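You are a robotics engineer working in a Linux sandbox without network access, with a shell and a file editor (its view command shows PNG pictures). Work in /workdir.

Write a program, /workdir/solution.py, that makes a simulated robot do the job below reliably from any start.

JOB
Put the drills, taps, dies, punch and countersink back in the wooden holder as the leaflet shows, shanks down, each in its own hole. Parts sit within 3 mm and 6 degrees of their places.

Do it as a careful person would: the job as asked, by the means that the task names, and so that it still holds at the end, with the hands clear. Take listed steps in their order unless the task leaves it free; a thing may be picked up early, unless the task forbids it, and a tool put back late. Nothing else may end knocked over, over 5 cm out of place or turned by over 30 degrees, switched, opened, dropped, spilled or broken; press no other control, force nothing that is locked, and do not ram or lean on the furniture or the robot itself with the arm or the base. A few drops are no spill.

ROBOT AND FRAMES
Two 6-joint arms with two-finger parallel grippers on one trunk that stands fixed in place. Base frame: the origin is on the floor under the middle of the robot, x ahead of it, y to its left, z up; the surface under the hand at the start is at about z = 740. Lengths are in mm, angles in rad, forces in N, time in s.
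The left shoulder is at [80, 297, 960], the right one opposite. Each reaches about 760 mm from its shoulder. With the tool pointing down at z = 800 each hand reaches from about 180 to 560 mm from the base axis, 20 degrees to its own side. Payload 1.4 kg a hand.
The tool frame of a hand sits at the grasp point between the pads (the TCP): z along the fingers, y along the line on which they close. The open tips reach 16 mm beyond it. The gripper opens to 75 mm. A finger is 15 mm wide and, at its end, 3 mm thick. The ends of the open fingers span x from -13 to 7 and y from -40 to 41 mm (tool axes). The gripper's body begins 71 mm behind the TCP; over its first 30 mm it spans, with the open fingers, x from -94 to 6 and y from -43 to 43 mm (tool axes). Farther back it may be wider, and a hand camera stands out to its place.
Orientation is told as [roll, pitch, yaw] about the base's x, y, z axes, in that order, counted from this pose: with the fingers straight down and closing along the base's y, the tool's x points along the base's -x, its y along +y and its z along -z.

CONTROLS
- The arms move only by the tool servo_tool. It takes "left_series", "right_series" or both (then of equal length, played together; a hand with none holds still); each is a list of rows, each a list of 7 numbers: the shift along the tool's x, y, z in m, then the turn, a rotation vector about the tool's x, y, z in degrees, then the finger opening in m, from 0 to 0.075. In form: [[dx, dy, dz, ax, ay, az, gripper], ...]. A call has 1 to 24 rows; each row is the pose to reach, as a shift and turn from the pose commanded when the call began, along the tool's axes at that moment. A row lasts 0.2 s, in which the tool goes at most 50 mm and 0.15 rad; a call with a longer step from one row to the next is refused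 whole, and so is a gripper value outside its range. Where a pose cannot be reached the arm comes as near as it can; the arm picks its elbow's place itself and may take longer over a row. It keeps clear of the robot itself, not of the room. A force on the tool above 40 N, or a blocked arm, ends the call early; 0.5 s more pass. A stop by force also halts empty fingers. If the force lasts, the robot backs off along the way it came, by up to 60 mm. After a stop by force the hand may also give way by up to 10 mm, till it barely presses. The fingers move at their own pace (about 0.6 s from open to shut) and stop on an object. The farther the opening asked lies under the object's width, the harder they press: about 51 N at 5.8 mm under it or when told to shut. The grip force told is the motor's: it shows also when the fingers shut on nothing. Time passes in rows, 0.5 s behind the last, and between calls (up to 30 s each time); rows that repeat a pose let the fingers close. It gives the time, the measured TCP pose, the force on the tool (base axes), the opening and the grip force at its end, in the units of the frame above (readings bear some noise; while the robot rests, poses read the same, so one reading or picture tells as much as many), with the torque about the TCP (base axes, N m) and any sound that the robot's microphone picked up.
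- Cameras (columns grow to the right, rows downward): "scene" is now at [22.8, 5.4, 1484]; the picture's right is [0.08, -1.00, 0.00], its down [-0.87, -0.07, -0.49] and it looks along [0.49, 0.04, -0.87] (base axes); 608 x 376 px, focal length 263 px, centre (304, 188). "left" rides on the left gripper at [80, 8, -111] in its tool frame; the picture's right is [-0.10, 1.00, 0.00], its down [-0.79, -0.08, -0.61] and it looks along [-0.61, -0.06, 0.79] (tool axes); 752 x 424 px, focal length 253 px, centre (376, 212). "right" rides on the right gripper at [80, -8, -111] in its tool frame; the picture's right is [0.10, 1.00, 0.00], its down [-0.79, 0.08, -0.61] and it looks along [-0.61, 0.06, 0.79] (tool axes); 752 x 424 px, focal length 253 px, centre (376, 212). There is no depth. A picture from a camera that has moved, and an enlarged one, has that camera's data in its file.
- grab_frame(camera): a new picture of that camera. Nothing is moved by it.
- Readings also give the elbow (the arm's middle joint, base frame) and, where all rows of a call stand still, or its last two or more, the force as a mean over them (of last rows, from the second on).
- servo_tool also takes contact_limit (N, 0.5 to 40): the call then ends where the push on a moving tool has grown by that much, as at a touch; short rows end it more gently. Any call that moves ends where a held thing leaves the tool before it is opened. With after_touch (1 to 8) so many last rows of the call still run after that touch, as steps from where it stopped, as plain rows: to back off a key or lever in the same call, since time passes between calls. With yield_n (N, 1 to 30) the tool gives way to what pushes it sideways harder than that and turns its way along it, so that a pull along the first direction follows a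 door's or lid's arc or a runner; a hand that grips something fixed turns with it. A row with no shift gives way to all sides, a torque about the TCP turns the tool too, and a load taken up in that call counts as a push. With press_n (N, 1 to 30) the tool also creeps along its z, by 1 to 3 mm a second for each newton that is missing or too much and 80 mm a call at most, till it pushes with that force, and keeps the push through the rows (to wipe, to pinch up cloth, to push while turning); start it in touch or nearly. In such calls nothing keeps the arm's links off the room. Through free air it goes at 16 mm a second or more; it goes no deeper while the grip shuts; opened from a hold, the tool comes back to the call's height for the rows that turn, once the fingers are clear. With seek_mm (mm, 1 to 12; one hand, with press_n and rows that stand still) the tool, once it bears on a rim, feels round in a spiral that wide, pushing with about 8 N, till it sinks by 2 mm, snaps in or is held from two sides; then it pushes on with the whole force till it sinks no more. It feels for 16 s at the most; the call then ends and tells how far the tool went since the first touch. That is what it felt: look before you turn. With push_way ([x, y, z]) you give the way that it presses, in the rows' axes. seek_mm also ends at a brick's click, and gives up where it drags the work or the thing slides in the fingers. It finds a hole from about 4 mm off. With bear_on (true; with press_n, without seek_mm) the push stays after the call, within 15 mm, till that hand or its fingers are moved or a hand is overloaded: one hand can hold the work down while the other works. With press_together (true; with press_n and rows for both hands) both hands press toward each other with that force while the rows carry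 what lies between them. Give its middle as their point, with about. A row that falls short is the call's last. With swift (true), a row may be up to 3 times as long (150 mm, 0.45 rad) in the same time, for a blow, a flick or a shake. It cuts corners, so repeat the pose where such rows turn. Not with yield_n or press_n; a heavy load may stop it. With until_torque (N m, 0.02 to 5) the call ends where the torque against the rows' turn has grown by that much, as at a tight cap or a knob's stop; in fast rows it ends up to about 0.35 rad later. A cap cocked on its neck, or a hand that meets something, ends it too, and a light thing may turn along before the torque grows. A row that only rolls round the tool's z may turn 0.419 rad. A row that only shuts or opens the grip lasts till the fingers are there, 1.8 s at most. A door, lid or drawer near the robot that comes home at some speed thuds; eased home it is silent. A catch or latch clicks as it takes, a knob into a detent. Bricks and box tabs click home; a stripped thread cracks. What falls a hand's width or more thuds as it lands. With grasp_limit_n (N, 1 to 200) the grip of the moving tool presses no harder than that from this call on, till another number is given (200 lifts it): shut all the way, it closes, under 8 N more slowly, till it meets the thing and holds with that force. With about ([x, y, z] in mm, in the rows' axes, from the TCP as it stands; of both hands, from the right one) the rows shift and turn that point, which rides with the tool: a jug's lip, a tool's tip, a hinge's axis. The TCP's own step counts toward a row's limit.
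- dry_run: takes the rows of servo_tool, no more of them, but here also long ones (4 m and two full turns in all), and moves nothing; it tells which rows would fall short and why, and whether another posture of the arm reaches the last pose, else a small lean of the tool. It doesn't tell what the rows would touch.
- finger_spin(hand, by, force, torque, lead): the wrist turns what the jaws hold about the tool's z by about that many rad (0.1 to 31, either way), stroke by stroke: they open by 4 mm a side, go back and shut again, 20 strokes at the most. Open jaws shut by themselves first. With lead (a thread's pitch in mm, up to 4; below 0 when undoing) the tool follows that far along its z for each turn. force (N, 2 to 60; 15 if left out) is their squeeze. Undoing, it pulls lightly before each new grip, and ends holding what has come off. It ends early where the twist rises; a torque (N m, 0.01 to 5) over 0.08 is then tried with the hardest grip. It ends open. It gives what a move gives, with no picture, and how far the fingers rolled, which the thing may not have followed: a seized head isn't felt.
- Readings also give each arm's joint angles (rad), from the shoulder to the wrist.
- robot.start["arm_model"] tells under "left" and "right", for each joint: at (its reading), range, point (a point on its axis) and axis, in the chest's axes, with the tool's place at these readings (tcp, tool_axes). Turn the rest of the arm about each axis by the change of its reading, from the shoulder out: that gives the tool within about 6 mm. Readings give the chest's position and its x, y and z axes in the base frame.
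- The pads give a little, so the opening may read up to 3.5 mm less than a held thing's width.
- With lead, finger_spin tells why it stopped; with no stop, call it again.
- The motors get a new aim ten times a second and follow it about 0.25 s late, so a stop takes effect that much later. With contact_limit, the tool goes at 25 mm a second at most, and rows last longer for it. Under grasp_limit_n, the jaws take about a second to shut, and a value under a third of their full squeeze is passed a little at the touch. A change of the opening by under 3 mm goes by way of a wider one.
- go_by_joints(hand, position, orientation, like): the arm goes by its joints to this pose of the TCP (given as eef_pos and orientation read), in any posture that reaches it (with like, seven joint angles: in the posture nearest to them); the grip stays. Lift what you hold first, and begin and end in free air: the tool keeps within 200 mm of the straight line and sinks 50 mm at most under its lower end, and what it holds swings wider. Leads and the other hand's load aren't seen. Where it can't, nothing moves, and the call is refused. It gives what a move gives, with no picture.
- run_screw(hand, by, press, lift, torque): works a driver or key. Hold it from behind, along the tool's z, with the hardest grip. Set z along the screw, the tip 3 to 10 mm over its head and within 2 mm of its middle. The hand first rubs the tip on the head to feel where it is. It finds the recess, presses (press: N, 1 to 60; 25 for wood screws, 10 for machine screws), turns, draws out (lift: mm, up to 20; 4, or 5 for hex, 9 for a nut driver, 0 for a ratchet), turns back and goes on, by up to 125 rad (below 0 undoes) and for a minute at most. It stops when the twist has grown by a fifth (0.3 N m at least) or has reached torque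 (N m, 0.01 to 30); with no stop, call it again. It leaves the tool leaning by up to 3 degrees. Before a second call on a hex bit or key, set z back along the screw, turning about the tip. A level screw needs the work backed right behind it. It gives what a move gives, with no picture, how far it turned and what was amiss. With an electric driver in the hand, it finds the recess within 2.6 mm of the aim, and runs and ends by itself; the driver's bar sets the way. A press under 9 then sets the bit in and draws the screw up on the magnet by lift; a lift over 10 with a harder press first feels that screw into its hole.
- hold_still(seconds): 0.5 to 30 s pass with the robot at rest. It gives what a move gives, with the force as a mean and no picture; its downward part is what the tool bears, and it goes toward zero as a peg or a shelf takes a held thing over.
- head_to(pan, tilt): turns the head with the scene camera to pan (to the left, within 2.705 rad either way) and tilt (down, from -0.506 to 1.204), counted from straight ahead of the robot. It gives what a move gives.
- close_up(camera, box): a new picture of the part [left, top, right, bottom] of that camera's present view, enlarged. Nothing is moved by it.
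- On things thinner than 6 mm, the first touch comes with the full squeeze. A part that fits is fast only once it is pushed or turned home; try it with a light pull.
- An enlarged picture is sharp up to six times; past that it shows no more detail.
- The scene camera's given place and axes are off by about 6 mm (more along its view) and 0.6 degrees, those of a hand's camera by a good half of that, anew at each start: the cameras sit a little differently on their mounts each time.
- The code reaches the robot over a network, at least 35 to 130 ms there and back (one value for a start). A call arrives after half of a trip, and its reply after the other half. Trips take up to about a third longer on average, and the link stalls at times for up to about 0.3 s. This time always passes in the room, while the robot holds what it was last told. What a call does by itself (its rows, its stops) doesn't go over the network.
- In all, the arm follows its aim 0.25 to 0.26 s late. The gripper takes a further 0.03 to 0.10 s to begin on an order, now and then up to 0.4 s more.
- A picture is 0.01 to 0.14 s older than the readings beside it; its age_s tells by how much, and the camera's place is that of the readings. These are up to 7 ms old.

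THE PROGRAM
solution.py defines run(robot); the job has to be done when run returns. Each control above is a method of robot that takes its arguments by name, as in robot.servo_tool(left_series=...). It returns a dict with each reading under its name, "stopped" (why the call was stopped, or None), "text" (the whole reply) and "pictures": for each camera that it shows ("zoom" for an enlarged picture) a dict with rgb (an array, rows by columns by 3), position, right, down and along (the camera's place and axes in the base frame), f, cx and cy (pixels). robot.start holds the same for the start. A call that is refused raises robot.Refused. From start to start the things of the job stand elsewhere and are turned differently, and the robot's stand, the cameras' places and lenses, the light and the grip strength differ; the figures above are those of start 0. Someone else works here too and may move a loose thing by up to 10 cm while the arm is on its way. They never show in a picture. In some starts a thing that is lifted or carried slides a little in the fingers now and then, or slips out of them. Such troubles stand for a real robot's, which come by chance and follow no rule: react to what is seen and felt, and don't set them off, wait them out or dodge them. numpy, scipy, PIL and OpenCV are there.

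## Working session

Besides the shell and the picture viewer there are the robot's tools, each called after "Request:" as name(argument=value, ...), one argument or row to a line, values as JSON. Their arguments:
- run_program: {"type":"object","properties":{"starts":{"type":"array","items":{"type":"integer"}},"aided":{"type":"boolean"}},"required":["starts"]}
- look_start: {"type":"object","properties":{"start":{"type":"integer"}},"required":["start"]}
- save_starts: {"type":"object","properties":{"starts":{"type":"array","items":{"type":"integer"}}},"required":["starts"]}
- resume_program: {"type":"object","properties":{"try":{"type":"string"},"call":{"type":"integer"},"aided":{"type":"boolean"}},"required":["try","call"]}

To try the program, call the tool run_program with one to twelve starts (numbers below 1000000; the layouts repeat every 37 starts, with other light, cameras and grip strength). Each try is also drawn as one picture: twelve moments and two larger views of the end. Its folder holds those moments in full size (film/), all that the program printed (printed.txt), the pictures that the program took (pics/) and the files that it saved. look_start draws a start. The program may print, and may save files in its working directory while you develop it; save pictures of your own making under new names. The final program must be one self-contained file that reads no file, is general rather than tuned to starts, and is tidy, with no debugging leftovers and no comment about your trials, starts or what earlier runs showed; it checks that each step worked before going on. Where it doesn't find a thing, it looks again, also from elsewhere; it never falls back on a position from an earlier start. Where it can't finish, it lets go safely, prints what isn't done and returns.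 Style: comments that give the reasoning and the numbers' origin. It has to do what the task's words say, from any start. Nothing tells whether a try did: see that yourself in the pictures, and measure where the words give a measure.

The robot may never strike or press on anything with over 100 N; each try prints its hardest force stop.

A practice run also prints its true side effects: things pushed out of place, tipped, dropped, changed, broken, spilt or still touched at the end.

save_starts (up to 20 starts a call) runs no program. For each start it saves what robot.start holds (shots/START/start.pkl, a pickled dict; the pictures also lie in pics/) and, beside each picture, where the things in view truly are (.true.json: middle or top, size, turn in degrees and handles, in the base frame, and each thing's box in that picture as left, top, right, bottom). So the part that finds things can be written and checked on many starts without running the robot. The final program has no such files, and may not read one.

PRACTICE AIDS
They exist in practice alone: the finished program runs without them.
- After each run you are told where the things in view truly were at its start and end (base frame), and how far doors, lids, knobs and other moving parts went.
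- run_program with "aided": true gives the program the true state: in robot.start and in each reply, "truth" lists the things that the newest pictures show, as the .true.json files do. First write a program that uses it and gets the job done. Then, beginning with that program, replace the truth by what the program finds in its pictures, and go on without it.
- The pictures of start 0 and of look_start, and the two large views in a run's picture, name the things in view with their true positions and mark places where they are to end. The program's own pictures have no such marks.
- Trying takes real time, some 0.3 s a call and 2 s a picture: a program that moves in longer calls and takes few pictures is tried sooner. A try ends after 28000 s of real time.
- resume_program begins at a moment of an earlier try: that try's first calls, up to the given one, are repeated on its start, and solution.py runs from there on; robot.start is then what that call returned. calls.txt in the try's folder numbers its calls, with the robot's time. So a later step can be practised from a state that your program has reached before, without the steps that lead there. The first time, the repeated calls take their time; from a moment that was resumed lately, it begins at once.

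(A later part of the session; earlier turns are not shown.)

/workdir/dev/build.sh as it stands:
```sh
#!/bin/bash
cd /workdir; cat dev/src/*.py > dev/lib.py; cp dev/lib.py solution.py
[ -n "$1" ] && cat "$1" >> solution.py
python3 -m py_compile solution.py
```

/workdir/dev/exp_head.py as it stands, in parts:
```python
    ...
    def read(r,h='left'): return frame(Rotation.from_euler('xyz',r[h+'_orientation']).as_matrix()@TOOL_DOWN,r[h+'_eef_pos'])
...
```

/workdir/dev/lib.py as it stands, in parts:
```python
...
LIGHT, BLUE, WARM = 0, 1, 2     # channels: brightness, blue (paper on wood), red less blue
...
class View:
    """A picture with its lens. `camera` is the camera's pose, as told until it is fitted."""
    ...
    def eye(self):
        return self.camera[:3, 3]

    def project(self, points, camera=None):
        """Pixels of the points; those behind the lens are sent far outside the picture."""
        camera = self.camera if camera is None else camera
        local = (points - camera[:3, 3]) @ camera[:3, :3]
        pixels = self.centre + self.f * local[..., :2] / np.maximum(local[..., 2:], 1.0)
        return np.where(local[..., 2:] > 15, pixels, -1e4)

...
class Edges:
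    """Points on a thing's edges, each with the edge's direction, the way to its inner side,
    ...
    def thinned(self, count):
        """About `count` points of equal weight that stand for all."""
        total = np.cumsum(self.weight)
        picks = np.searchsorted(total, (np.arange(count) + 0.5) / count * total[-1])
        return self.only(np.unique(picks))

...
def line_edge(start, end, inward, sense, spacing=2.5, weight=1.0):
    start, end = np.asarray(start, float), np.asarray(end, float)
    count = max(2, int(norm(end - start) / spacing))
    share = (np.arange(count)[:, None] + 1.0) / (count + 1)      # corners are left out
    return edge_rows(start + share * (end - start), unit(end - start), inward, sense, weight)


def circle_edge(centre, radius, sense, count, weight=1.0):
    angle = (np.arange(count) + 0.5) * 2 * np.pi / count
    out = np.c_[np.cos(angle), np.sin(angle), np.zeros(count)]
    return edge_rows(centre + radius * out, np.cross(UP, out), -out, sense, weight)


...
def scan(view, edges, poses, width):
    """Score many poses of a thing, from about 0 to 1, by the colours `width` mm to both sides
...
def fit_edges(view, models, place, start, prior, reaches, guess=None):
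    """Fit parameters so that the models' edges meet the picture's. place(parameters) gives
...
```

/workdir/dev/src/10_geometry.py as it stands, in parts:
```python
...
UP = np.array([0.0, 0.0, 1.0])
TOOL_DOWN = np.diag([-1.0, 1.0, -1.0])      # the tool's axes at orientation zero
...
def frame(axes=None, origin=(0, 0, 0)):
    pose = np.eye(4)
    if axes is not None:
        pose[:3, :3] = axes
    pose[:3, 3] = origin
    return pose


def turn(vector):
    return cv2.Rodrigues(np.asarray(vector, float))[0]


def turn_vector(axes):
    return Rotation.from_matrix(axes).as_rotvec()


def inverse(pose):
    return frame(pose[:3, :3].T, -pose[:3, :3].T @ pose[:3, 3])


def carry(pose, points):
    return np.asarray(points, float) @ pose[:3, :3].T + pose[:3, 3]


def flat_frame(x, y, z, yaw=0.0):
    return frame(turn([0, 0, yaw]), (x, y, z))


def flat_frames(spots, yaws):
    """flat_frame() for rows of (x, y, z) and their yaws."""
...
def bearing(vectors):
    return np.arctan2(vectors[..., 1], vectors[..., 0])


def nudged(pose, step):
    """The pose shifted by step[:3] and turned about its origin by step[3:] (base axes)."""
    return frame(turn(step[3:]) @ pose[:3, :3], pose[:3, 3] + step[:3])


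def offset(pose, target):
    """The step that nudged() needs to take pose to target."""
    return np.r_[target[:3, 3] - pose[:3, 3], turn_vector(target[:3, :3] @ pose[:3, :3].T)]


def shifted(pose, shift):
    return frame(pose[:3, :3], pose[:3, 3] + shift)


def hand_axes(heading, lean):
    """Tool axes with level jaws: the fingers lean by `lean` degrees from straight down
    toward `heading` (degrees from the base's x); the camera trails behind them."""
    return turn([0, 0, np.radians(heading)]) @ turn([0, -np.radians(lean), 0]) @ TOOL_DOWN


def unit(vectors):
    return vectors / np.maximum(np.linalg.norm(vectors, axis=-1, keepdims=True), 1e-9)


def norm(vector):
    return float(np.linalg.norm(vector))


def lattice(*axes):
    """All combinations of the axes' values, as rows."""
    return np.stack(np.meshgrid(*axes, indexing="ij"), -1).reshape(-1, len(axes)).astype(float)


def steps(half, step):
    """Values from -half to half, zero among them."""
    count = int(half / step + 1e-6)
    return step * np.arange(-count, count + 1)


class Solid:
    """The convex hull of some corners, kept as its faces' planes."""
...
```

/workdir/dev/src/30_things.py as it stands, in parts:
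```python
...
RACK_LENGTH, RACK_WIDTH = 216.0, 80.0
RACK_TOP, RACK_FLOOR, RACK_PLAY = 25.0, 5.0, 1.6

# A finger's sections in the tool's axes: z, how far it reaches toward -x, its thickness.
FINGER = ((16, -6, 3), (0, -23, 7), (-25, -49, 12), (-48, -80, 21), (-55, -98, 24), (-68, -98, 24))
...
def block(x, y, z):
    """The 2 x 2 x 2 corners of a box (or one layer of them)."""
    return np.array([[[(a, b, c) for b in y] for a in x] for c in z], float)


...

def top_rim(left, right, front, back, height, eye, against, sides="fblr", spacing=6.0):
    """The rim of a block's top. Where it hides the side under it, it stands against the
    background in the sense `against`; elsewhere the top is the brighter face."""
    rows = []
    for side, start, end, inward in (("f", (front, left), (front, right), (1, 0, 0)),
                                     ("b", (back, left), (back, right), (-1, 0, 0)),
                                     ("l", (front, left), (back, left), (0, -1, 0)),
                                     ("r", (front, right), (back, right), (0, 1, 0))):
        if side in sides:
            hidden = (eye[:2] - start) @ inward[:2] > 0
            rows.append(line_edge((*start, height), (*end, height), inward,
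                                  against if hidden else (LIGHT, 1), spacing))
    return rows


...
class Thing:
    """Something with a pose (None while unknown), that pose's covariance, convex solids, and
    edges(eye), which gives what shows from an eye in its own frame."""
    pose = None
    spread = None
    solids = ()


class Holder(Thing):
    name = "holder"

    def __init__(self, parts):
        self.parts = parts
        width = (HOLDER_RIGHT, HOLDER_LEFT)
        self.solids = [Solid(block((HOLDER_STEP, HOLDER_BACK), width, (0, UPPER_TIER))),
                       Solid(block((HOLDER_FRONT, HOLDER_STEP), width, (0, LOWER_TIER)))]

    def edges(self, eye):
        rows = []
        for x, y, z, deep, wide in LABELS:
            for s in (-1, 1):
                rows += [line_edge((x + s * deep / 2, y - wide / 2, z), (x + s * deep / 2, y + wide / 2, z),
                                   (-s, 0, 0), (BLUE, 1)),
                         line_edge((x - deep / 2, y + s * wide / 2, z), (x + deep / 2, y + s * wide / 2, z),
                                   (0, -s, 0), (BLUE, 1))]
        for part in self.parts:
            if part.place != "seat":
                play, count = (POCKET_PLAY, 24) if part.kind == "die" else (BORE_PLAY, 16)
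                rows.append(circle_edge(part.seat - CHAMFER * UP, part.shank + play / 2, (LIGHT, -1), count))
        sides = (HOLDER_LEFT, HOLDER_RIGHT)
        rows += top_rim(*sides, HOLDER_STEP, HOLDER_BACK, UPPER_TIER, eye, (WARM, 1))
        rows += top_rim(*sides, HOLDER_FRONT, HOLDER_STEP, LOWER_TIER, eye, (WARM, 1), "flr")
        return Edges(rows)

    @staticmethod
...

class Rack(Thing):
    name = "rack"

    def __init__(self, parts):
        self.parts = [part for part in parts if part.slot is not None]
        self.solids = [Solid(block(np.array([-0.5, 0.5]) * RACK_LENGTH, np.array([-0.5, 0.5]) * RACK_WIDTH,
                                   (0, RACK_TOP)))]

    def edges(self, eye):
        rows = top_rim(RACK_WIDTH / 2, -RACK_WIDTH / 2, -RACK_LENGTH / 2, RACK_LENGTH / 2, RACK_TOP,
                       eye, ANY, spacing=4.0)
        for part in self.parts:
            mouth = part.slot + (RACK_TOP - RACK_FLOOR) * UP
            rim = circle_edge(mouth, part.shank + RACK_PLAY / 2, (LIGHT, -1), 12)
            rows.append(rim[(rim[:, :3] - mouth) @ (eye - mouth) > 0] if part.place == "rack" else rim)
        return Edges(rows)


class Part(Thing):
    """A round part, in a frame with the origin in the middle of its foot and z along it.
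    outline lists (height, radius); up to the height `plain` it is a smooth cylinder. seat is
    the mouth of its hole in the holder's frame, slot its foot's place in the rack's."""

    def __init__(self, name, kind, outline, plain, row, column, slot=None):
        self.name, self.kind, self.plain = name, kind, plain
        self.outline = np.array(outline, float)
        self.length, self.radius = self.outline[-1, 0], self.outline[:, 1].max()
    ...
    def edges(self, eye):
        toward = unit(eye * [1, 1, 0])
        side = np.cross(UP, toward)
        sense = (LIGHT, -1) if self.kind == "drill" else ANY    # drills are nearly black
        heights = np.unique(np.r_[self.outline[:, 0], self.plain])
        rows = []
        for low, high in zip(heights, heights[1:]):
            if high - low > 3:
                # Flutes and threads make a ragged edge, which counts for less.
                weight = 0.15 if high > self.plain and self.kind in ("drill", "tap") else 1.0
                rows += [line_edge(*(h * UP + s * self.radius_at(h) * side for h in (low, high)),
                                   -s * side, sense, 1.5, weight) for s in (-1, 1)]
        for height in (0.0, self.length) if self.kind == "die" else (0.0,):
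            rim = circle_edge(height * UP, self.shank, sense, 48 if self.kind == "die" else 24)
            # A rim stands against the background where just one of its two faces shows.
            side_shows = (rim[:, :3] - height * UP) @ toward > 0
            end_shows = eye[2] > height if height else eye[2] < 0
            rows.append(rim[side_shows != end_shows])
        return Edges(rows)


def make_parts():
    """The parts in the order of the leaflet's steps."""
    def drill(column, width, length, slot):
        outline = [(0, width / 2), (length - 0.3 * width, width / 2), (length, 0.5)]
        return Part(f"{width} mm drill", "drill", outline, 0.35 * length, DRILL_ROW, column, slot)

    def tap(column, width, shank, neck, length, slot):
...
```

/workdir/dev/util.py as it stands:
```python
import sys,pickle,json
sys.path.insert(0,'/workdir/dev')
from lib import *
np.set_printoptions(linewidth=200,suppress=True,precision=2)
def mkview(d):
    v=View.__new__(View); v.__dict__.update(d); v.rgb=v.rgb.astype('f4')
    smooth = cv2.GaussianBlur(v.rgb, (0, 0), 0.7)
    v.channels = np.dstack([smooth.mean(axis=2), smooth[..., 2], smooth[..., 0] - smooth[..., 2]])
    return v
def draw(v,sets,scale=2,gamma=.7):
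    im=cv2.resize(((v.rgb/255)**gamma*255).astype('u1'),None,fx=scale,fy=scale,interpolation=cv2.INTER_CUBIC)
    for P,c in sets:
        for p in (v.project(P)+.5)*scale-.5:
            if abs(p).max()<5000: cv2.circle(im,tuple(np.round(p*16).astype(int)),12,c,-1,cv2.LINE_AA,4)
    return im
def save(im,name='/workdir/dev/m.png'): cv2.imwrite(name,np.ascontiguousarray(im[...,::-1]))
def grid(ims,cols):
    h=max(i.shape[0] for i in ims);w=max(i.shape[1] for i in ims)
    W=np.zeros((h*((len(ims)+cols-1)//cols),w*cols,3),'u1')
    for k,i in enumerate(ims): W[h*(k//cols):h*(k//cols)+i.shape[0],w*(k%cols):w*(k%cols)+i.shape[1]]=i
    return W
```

View /workdir/dev/m.png

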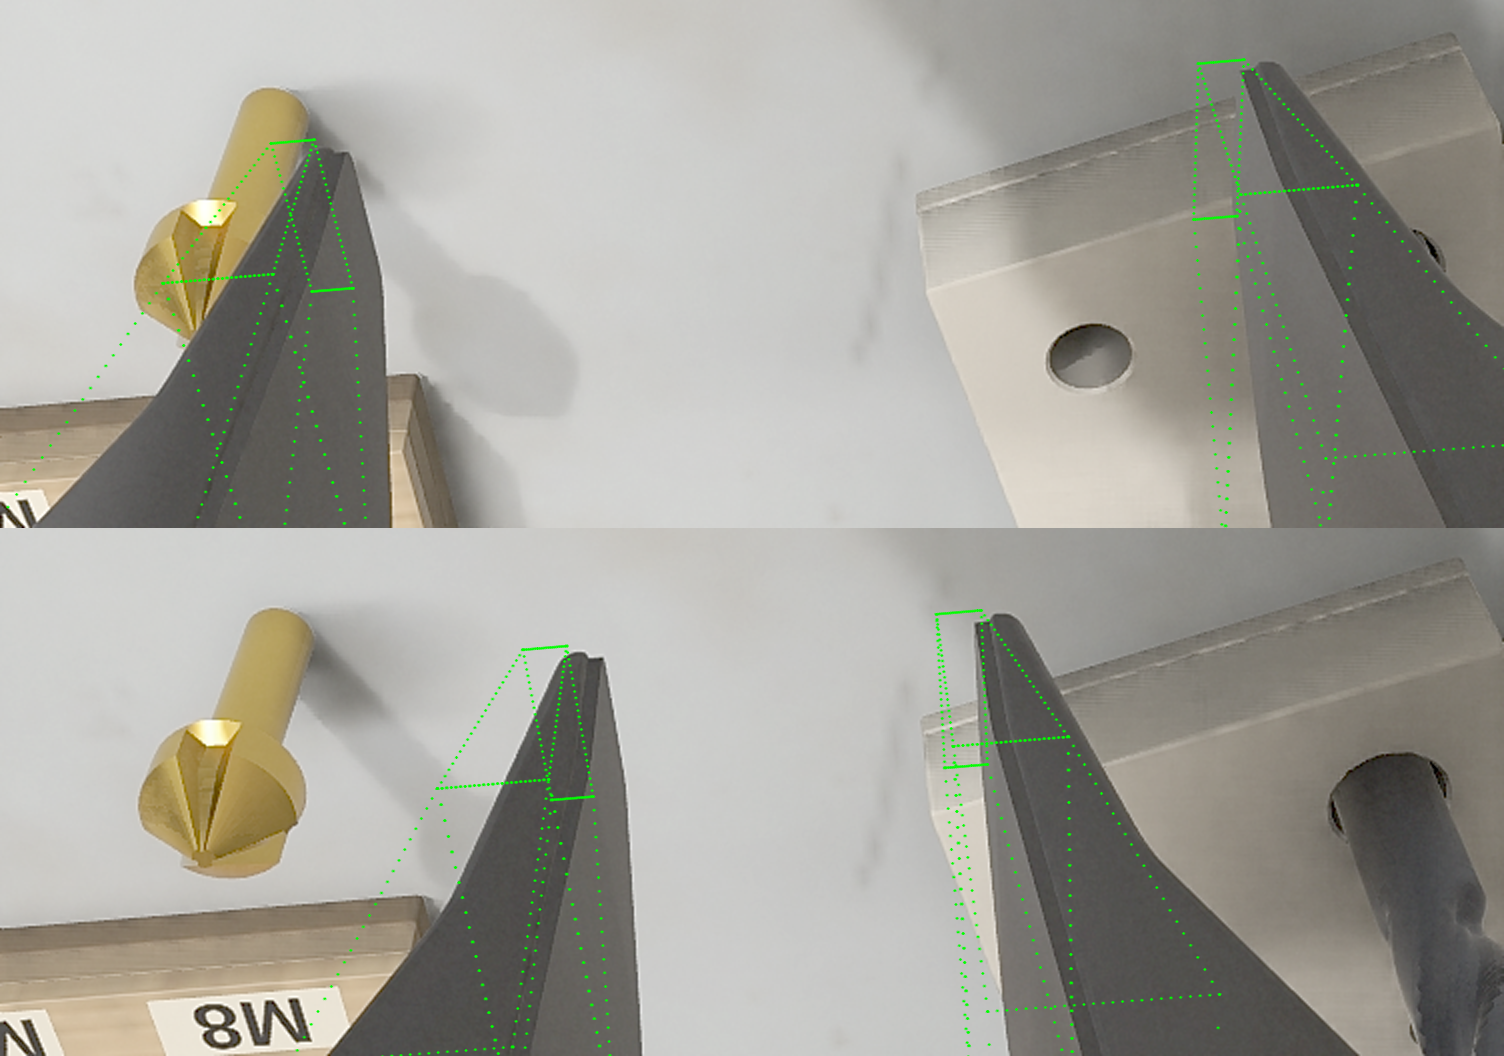

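```bash
cd /workdir/dev && cat > t5.py <<'EOF'
from util import *
Hs=json.load(open('holders2.json'))
for s in range(37):
    x,y,yaw,sc=Hs[str(s)]
    if s==6: x,y=474,182
    H=flat_frame(x,y,740,np.radians(45 if s==2 else 0)); T={}
    for c in ('scene','left','right'):
        for t in json.load(open(f'../shots/{s}/pics/000_{c}.true.json'))['things']: T[t['name']]=t
    f=lambda t:carry(inverse(H),t['centre'])[:2].round().astype(int)
    l=T.get('leaflet'); c=T['gold countersink']; r=T.get('white wash rack'); o=''
    if l:
        a=np.radians(l['yaw']+90); F=flat_frame(*l['centre'][:2],740,a); q=carry(inverse(F),c['centre'])
        o=f"leaf {f(l)} {l['yaw']+90:.0f} csk in leaf {q[0]+60:.0f} {q[1]:.0f}"
    print(s,o,'csk',f(c),'rack',r and (f(r),r['yaw']+90),'dies',*[f(T[n+' thread die']) for n in ('smallest','small','large','largest')])
st=pickle.load(open('../shots/0/start.pkl','rb')); print(np.array(st['arm_model']['left']['range']),np.array(st['arm_model']['left']['point']))
EOF
python3 t5.py | sed 's/array//g; s/  */ /g'
```

```text
0 leaf [139 -59] 1 csk in leaf -231 90 csk [-154 26] rack (([-54, 159]), 10.0) dies [-131 -212] [-157 -279] [-171 -84] [ -50 -394]
1 csk [-129 224] rack (([-83, 97]), -10.0) dies [-117 -94] [ 45 -287] [ 18 -354] [-129 -248]
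2 leaf [ 168 -145] 44 csk in leaf -43 62 csk [ 66 -81] rack (([-26, 141]), 79.0) dies [ 117 -440] [-102 -329] [-120 -253] [ -1 -351]
3 csk [-191 -154] rack None dies [ 50 -415] [ -42 -278] [-119 -124] [-132 -284]
4 leaf [140 -70] 1 csk in leaf -277 147 csk [-200 71] rack None dies [-128 -157] [ 17 -271] [-159 -82] [ -49 -255]
5 csk [80 10] rack (([-58, 149]), -14.0) dies [-173 -214] [ -4 -300] [ 47 -444] [-153 -111]
6 leaf [ 150 -152] 0 csk in leaf -277 72 csk [-187 -80] rack (([-40, 33]), 7.0) dies [-177 -235] [ 140 -419] [ -73 -429] [-157 -303]
7 leaf [ 181 -130] 0 csk in leaf -191 344 csk [-70 214] rack (([ -6, 101]), 1.0) dies [ -48 -341] [ 42 -276] [-159 91] [-151 -375]
8 csk [-209 54] rack (([-45, 149]), 22.0) dies [-186 -136] [-121 -265] [-113 -126] [ -34 -304]
9 csk [-180 -14] rack (([-24, 137]), -30.0) dies [-100 -33] [-163 -255] [ 42 -294] [-122 -111]
10 csk [ 83 -132] rack (([-83, 145]), -29.0) dies [-120 -49] [-150 -271] [ -18 -278] [-146 -412]
11 leaf [171 -73] -1 csk in leaf -140 240 csk [-25 170] rack (([-28, 80]), 12.0) dies [-147 -400] [-149 -180] [-136 -111] [ -70 -300]
12 csk [-141 -48] rack (([-91, 149]), -18.0) dies [ 50 -265] [ -92 -331] [ 14 -408] [-133 -166]
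13 leaf [155 -92] -3 csk in leaf -247 249 csk [-139 173] rack (([-47, 80]), -5.0) dies [ 18 -290] [-146 -143] [-191 -276] [-133 -404]
14 csk [-102 202] rack (([-84, 76]), 7.0) dies [ -11 -434] [ -92 -300] [-175 -331] [ -41 -376]
15 csk [ 79 -88] rack (([-94, 159]), 2.0) dies [ 60 -420] [-119 -420] [ -29 -284] [-107 -134]
16 csk [ 76 -79] rack None dies [ 53 -260] [-171 -189] [ -23 -287] [ -36 -392]
17 leaf [168 -35] -3 csk in leaf -186 102 csk [-72 80] rack (([-43, 165]), 4.0) dies [ 14 -250] [-136 -198] [-108 -97] [ -57 -355]
18 csk [127 181] rack (([-82, 114]), 34.0) dies [-182 -98] [-166 -410] [ -83 -276] [-169 -275]
19 csk [-129 13] rack (([-20, 174]), 1.0) dies [-101 -77] [ 33 -376] [ 1 -290] [ -96 -431]
20 csk [-178 -29] rack (([-55, 103]), 27.0) dies [-121 -424] [-155 -89] [ -77 -336] [ 12 -257]
21 csk [-169 32] rack (([-60, 137]), -4.0) dies [ -22 -328] [-111 -64] [ 57 -367] [-110 -164]
22 csk [-114 9] rack None dies [-123 -118] [-100 -310] [ -19 -271] [-120 -199]
23 csk [-180 117] rack (([-36, 95]), -18.0) dies [-163 -275] [-168 -183] [ -46 -305] [ 67 -343]
24 csk [-196 -9] rack (([-26, 138]), 4.0) dies [-187 -439] [-117 -329] [ 60 -463] [ -50 -271]
25 csk [-19 242] rack (([-92, 127]), -12.0) dies [ -47 -268] [ -32 -341] [-197 -125] [ 72 -427]
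26 csk [-207 10] rack None dies [ 4 -370] [-138 -110] [ -36 -311] [-128 -423]
27 csk [140 52] rack (([-71, 127]), 5.0) dies [-104 -254] [-113 -156] [-137 -337] [ 2 -319]
28 csk [ 4 46] rack (([-33, 147]), 12.0) dies [-120 -422] [ -2 -345] [ -86 -299] [-105 -204]
29 leaf [ 158 -127] 4 csk in leaf -134 364 csk [-61 223] rack (([-48, 104]), 28.0) dies [ -65 -265] [-119 -163] [-126 -82] [-153 -321]
30 csk [-168 178] rack (([-9, 98]), 13.0) dies [ -76 -344] [-140 -33] [ 67 -335] [-117 -229]
31 leaf [171 -93] 0 csk in leaf -208 281 csk [-97 188] rack (([-51, 110]), 1.0) dies [ 4 -310] [-119 -443] [ -93 -358] [-125 -52]
32 csk [-118 -269] rack (([-81, 120]), -9.0) dies [ 102 -329] [-166 -182] [ 36 -411] [-146 -78]
33 csk [-156 18] rack (([-73, 134]), 5.0) dies [ -8 -413] [-118 -234] [-117 -158] [-160 -352]
34 csk [-167 190] rack (([-106, 91]), -10.0) dies [-144 -81] [-121 -19] [ -83 -436] [-122 -184]
35 leaf [ 190 -124] 0 csk in leaf -57 178 csk [73 54] rack (([-76, 106]), -12.0) dies [-112 -61] [-183 -122] [-165 -23] [ -90 -255]
36 csk [-57 63] rack (([-25, 167]), -10.0) dies [-154 -257] [ 5 -319] [-145 -107] [ -93 -376]
[[-2.58 3.02]
 [-1.54 2.06]
 [ 0. 0. ]
 [ 0.03 3.05]
 [-1.54 1.54]
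 [ 0.03 3.11]
 [-2.06 2.06]] [[ 60. 300. -40.9]
 [ 79.8 297.3 0. ]
 [ 79.8 297.3 0. ]
 [ 89.9 295.9 263.8]
 [339. 262. 285. ]
 [378.2 256.7 211.1]
 [339.1 261.8 175.7]]
```

```bash
cd /workdir/dev && cat > t6.py <<'EOF'
from util import *
log=pickle.load(open('/workdir/runs/013_start22/log.pkl','rb'))
F=flat_frame(693,-39,740,np.radians(5))@frame(None,(-60.5,0,0)); ims=[]
def seg(a,b): return np.linspace(a,b,40)
P=np.vstack([seg((0,-210,0),(0,210,0))]+[seg((0,y,0),(96,y,295)) for y in (-210,210)]+[seg((0,y,0),(121,y,0)) for y in (-210,210)]+[seg((96,-210,295),(96,210,295))])
st=pickle.load(open('../shots/22/start.pkl','rb')); sv=View(st['pictures']['scene']); sv.camera[:3,3]+=[21,-5,0]
for v in (mkview(log[1][0]),mkview(log[5][0]),mkview(log[6][0]),sv):
    ims.append(draw(v,[(carry(F,P),(0,255,0))],1,.7))
save(grid(ims,2))
EOF
python3 t6.py
```

```text
(no output)
```

View /workdir/dev/m.png

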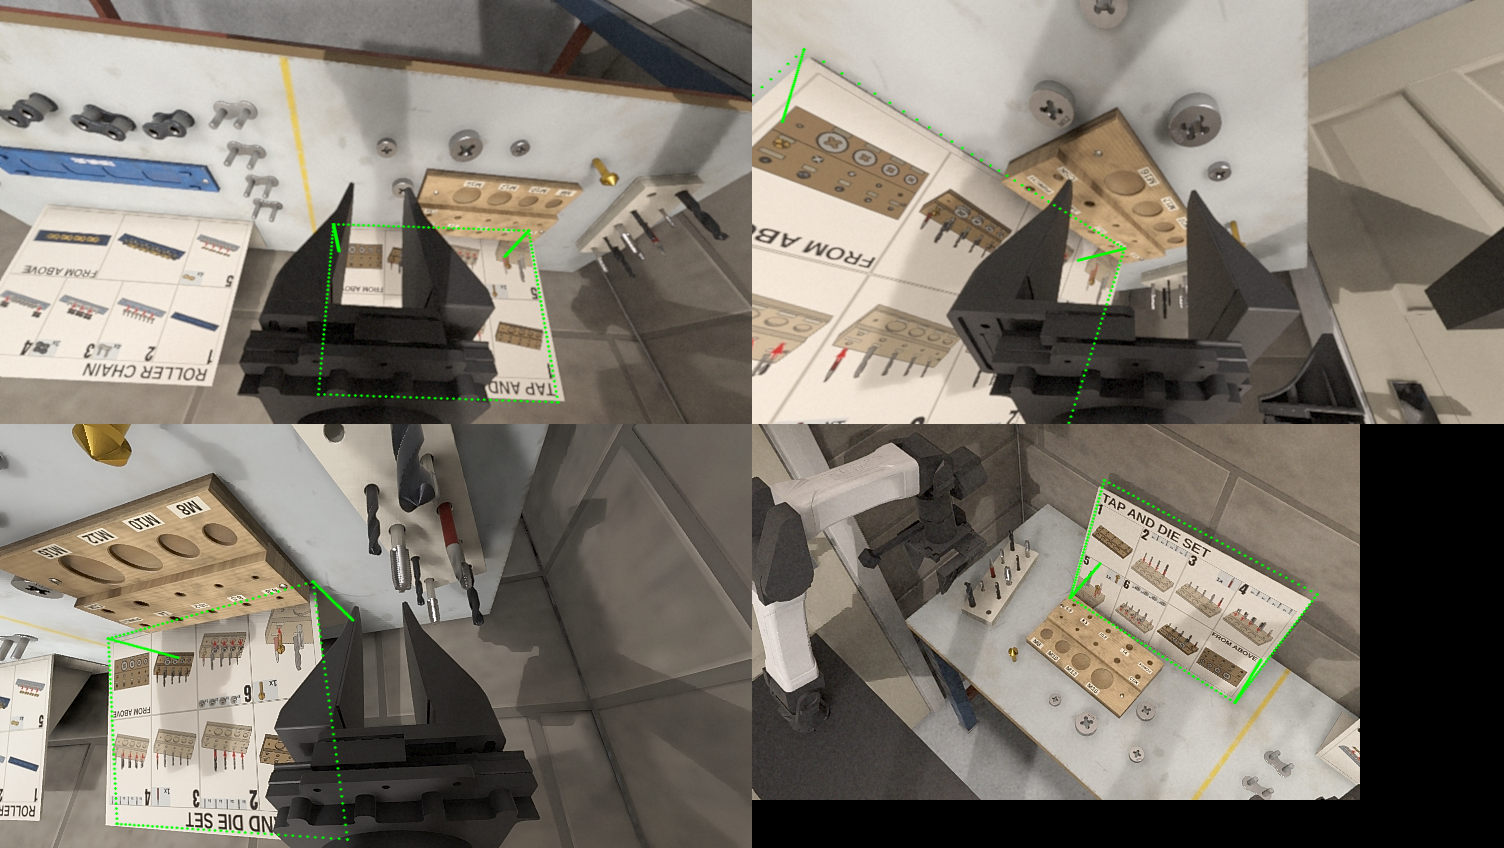

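```bash
cd /workdir && python3 - <<'EOF'
s=open('/workdir/dev/src/30_things.py').read()
s=s.replace('''# A finger's sections''','''# The leaflet's frame: origin in the middle of its lower edge. It leans back by 15 degrees.
LEAFLET_WIDTH, LEAFLET_HEIGHT, LEAFLET_LEAN, LEAFLET_DEPTH = 420.0, 295.0, 79.0, 121.0

# A finger's sections''')
s=s.replace('''def top_rim(''','''def finger_edges(gap):
    """The ends of the open fingers as their own camera sees them, in the tool's frame."""
    rows = []
    for s in (-1, 1):
        inner, out = s * gap / 2, np.array([0, s, 0])
        rows += [line_edge((6, inner, 16), (6, inner + 2.6 * s, 16), (0, 0, -1), (LIGHT, -1), 0.3),
                 line_edge((6, inner + 2.6 * s, 16), (6, inner + 4.7 * s, 0), -out, (LIGHT, -1), 1),
                 line_edge((6, inner, 16), (-4.5, inner, 16), out, (LIGHT, -1), 1),
                 line_edge((-4.5, inner, 16), (-13, inner, 8), out, (LIGHT, -1), 1)]
    return Edges(rows)


def top_rim(''')
s=s.replace('''    pose = None
    spread = None
    solids = ()

''','''    pose = None
    spread = None
    solids = ()

    def marks(self, eye):
        """The edges by which scan() tells it from other things."""
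        return self.edges(eye)


class Surroundings(Thing):
    """What lies round the holder, in its frame: the bench, the walls to the left and behind,
    and on the right, past the yellow line, the neighbour's parts and leaflet."""
    solids = [Solid(block(*box)) for box in (
        ((-400, 400), (-900, 600), (-100, 0)), ((-400, 400), (410, 600), (0, 800)),
        ((230, 400), (-900, 600), (0, 800)), ((-220, 400), (-900, -485), (0, 42)),
        ((70, 400), (-900, -500), (0, 300)))]


class Leaflet(Thing):
    solids = [Solid([(x, y, z) for y in (-LEAFLET_WIDTH / 2, LEAFLET_WIDTH / 2)
                     for x, z in ((0, 0), (LEAFLET_LEAN, LEAFLET_HEIGHT), (LEAFLET_DEPTH, 0))])]

    def edges(self, eye):
        """Its face's rim: brighter than the wall, and warmer than the bench."""
        top, half = np.array([LEAFLET_LEAN, 0, LEAFLET_HEIGHT]), np.array([0, LEAFLET_WIDTH / 2, 0])
        rows = [line_edge(-half, half, unit(top), (WARM, 1), 12),
                line_edge(top - half, top + half, -unit(top), (LIGHT, 1), 12)]
        rows += [line_edge(s * half + 0.2 * top, s * half + top, (0, -s, 0), (LIGHT, 1), 6) for s in (-1, 1)]
        return Edges(rows)

''')
s=s.replace('''class Holder(Thing):
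    name = "holder"

''','''class Holder(Thing):
''').replace('''class Rack(Thing):
    name = "rack"

''','''class Rack(Thing):
''')
s=s.replace('''if part.place == "rack" else rim)
        return Edges(rows)
''','''if part.place == "rack" else rim)
        return Edges(rows)

    def marks(self, eye):
        """Its top is warmer in colour than the bench, and its holes are dark."""
        above = np.array([0.0, 0.0, 500.0])
        rows = top_rim(RACK_WIDTH / 2, -RACK_WIDTH / 2, -RACK_LENGTH / 2, RACK_LENGTH / 2, RACK_TOP,
                       above, (WARM, 1), spacing=16)
        rows += [circle_edge(part.slot + (RACK_TOP - RACK_FLOOR) * UP, 5.0, (LIGHT, -1), 4)
                 for part in self.parts]
        return Edges(rows)
''')
s=s.replace('''            rows.append(rim[side_shows != end_shows])
        return Edges(rows)
''','''            rows.append(rim[side_shows != end_shows])
        return Edges(rows)

    def marks(self, eye):
        """On the pale bench a die is darker, with a black middle, and the countersink is gold."""
        rows = self.edges(eye).thinned(28).rows
        rows[:, 9:11] = (WARM, 1) if self.kind == "countersink" else (LIGHT, -1)
        middle = circle_edge(self.length * UP, 0.42 * self.radius, (LIGHT, -1), 12)
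        return Edges([rows, middle] if self.kind == "die" else [rows])
''')
open('/workdir/dev/src/30_things.py','w').write(s)
EOF
cat > dev/src/40_arm.py <<'EOF'
# ---------------------------------------------------------------------------------------
# An arm: its kinematics, the error of its readings, and moves that allow for its friction
# ---------------------------------------------------------------------------------------

JOINTS = [0, 1, 3, 4, 5, 6]     # the third of the seven listed joints is a dummy
# How far each joint trails its aim when it has been moving (rad), from slow ramps up and down.
# The shoulder's share grows with its load, so it is given per 500 mm of reach.
TRAIL = np.array([0.0045, 0.018, 0.008, 0.006, 0.008, 0.009])
ROW_MM, ROW_RAD = 32.0, 0.10    # under the limits of a row, with room for the trail
# The readings are off by some degrees in the joints, and the holder's place, from which all
# else is counted, by a centimetre or two.
FIRST_SPREAD = np.diag([0.03, 0.02, 0.02, 0.04, 0.04, 0.03, 15, 15, 5]) ** 2


class Arm:
    """The true pose is taken as that of the read joint angles plus six offsets, and a shift of
    the arm's base. These nine errors are a Kalman state which every picture corrects."""

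    def __init__(self, robot, side):
        self.robot, self.side = robot, side
        start = robot.start
        model = start["arm_model"][side]
        chest = frame(np.array(start["chest axes"]).T, start["chest position"])
        self.home = np.array(model["at"])[JOINTS]
        self.limits = np.array(model["range"])[JOINTS]
        self.limits[2, 0] = 0.4         # a straighter elbow adds no reach and steers badly
        self.points = carry(chest, np.array(model["point"])[JOINTS])
        self.axes = unit(np.array(model["axis"])[JOINTS] @ chest[:3, :3].T)
        self.tool = chest @ frame(Rotation.from_matrix(np.array(model["tool_axes"]).T).as_matrix(),
                                  model["tcp"])
        self.base = self.points[0]
        self.error, self.spread = np.zeros(9), FIRST_SPREAD.copy()
        self.angles = self.home.copy()
        self.take(start)
        self.aim = self.angles.copy()   # joint angles of the commanded pose
        self.opening = self.gap
        self.mount = self.told_mount = inverse(self.told) @ View(start["pictures"][side]).camera
        self.load = self.hold = None    # the part in the fingers, and its pose in the tool's frame

    def forward(self, angles):
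        """The tool's pose and its Jacobian."""
        axes, origin = np.eye(3), np.zeros(3)
        ways, pivots = np.empty((6, 3)), np.empty((6, 3))
        for i, angle in enumerate(angles - self.home):
            ways[i], pivots[i] = axes @ self.axes[i], axes @ self.points[i] + origin
            axes = axes @ turn(self.axes[i] * angle)
            origin = pivots[i] - axes @ self.points[i]
        pose = frame(axes, origin) @ self.tool
        return pose, np.vstack([np.cross(ways, pose[:3, 3] - pivots).T, ways.T])

    def backward(self, pose, guess):
        """Joint angles for a pose by damped Newton steps, and whether they reach it."""
        angles, scale = np.array(guess, float), np.array([1, 1, 1, 250, 250, 250])
        for _ in range(20):
            now, slopes = self.forward(angles)
            miss = np.r_[pose[:3, 3] - now[:3, 3],
                         cv2.Rodrigues(pose[:3, :3] @ now[:3, :3].T)[0][:, 0]] * scale
            if norm(miss) < 0.02:
                return angles, True
            slopes = slopes * scale[:, None]
            step = np.linalg.solve(slopes.T @ slopes + 4 * np.eye(6), slopes.T @ miss)
            angles += step * min(1, 0.5 / np.abs(step).max())
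            angles[2] = max(angles[2], 0.25)        # keeps the elbow up
        return angles, False

    def heading_to(self, point):
        """The direction from the arm's base to a point, in degrees."""
        return np.degrees(bearing(point - self.base))

    def angles_for(self, pose, guess=None):
        """The readings at which the tool truly is at pose, and the room left to the joints'
        ends (rad; negative if it cannot be reached)."""
        if guess is None:
            swing = np.radians(self.heading_to(pose[:3, 3]) - self.heading_to(self.tool[:3, 3]))
            guess = np.array([self.home[0] + self.axes[0, 2] * swing, 0.7, 1.2, 1.0, np.pi / 2, 0.0])
        angles, reached = self.backward(shifted(pose, -self.error[6:]), guess + self.error[:6])
        angles -= self.error[:6]
        room = min((angles - self.limits[:, 0]).min(), (self.limits[:, 1] - angles).min())
        return angles, room if reached else -1.0

    def pose(self, error=None):
        """Where the tool truly is."""
        error = self.error if error is None else error
        return shifted(self.forward(self.angles + error[:6])[0], error[6:])

    def camera(self, error=None):
        return self.pose(error) @ self.mount

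    def note(self, told, guess):
        """Note a reading of the pose, which tells the joint angles finer than they are read."""
        angles = self.backward(told, guess)[0]
        # The offsets drift with posture and load, and backlash shifts them at each reversal.
        moved = np.abs(angles - self.angles)
        drift = 0.003 * min(1.0, moved.max() / 0.01) + 0.01 * np.minimum(moved, 1.0)
        self.spread[:6, :6] += np.diag(drift ** 2)
        self.told, self.angles = told, angles

    def take(self, reply):
        side = self.side
        axes = Rotation.from_euler("xyz", reply[side + "_orientation"]).as_matrix() @ TOOL_DOWN
        self.note(frame(axes, reply[side + "_eef_pos"]), np.array(reply[side + "_joint angles"])[JOINTS])
        self.gap = reply[side + "_finger_gap"]
        self.force = np.array(reply[side + "_force"])
        self.stopped = reply["stopped"]

    def trail(self):
        reach = norm((self.told[:3, 3] - self.base)[:2])
        return TRAIL * [1, np.clip(reach / 500, 0.5, 1.3), 1, 1, 1, 1]

    def play(self, aims, opening=None, **options):
        """Send joint aims as rows of servo_tool."""
        self.opening = self.opening if opening is None else opening
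        begin = inverse(self.forward(self.aim)[0])
        moves = [begin @ self.forward(aim)[0] for aim in aims]
        rows = [[*(move[:3, 3] / 1000).tolist(), *np.degrees(turn_vector(move[:3, :3])).tolist(),
                 float(np.clip(self.opening, 0, 75)) / 1000] for move in moves]
        self.take(self.robot.servo_tool(**{self.side + "_series": rows}, **options))
        self.aim = aims[-1].copy()

    def move(self, *targets, opening=None, row_mm=ROW_MM, touching=False, **options):
        """Take the tool on straight lines through the true poses `targets`. Each joint is aimed
        ahead by its trail, in the direction in which it is going. False if it was stopped."""
        trail = self.trail()
        lead = np.clip(self.aim - self.angles, -trail, trail)
        angles, turning_point, aims = self.angles, self.angles.copy(), []
        going = np.zeros(6)
        for pose in poses_along([self.pose(), *targets], row_mm):
            angles = self.angles_for(pose, angles)[0]
            change = angles - turning_point
            moves = np.abs(change) > 0.0015         # less than that is lost in stick and slip
            going = np.where(moves, np.sign(change), going)
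            turning_point = np.where(moves, angles, turning_point)
            aims.append(angles + np.where(going != 0, going * trail, lead))
        for first in range(0, len(aims), 24):
            self.play(aims[first:first + 24], opening, **options)
            if self.stopped:
                self.aim = self.angles.copy()
                return False
        if not touching:
            # The commanded pose cannot be read. In free air a joint that has moved lies about
            # its trail behind it, which keeps the estimate from wandering.
            self.aim += 0.6 * np.abs(going) * (self.angles + going * trail - self.aim)
            self.aim = np.clip(self.aim, self.angles - 1.8 * trail, self.angles + 1.8 * trail)
        return True

    def grip(self, opening, rows=2, **options):
        self.play([self.aim] * rows, opening, **options)

    def picture(self, at=None, zoom=1):
        """A view from this hand's camera, enlarged round the point `at`, placed as well as known."""
        if zoom == 1:
            view = View(self.robot.grab_frame(camera=self.side)["pictures"][self.side])
        else:
            whole = View(self.robot.start["pictures"][self.side])
            size = np.round(whole.size / zoom)
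            corner = np.clip(np.round(whole.project(at, self.camera()) - size / 2), 0, whole.size - size)
            box = [int(value) for value in (*corner, *(corner + size))]
            view = View(self.robot.close_up(camera=self.side, box=box)["pictures"]["zoom"])
        self.note(view.camera @ inverse(self.told_mount), self.angles)      # it may have crept
        view.camera = self.camera()
        return view

    def find_fingers(self):
        """Correct the camera's place on the hand by where it shows the open fingers' ends."""
        view = self.picture(carry(self.pose(), (0, 0, 16)), 4)
        view.camera, edges = self.mount, finger_edges(self.gap)
        shifts = lattice(steps(10, 1), steps(10, 1), steps(8, 2)) @ self.mount[:3, :3].T
        guess = shifts[np.argmax(scan(view, edges, flat_frames(shifts, 0), 1.0))]
        shift, _, shares = fit_edges(view, [edges], lambda shift: [shifted(self.mount, -shift)], np.zeros(3),
                                     np.eye(3) / 4 ** 2, (7, 4, 3), [shifted(self.mount, -guess)])
        if shares[0] > 0.6:
            self.mount = shifted(self.mount, -shift)
        return shares[0] > 0.6


def poses_along(corners, row_mm):
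    """Poses on the straight lines from the first of the corners through the others."""
    poses = []
    for start, end in zip(corners, corners[1:]):
        step = offset(start, end)
        count = int(np.ceil(max(norm(step[:3]) / row_mm, norm(step[3:]) / ROW_RAD, 1)))
        poses += [nudged(start, step * i / count) for i in range(1, count + 1)]
    return poses


EOF
cat > dev/exp3.py <<'EOF'

import pickle,sys
np.set_printoptions(linewidth=200,suppress=True,precision=1)
def run(robot):
    arms=[Arm(robot,'left'),Arm(robot,'right')]; log=[]
    def keep(tag,a,v): log.append((tag,dict(v.__dict__,channels=None,rgb=v.rgb.astype('u1')),a and dict(a.__dict__,robot=None,spread=a.spread.copy())))
    for a,s in zip(arms,(1,-1)): a.move(frame(hand_axes(0,5),(290,s*230,970)),opening=60)
    keep('scene',None,View(robot.grab_frame(camera='scene')['pictures']['scene']))
    for a in arms:
        keep('fingers',a,a.picture(carry(a.pose(),(0,0,16)),4)); keep('wide',a,a.picture())
    pickle.dump(log,open('log.pkl','wb'))
EOF
dev/build.sh dev/exp3.py
```

```text
(no output)
```

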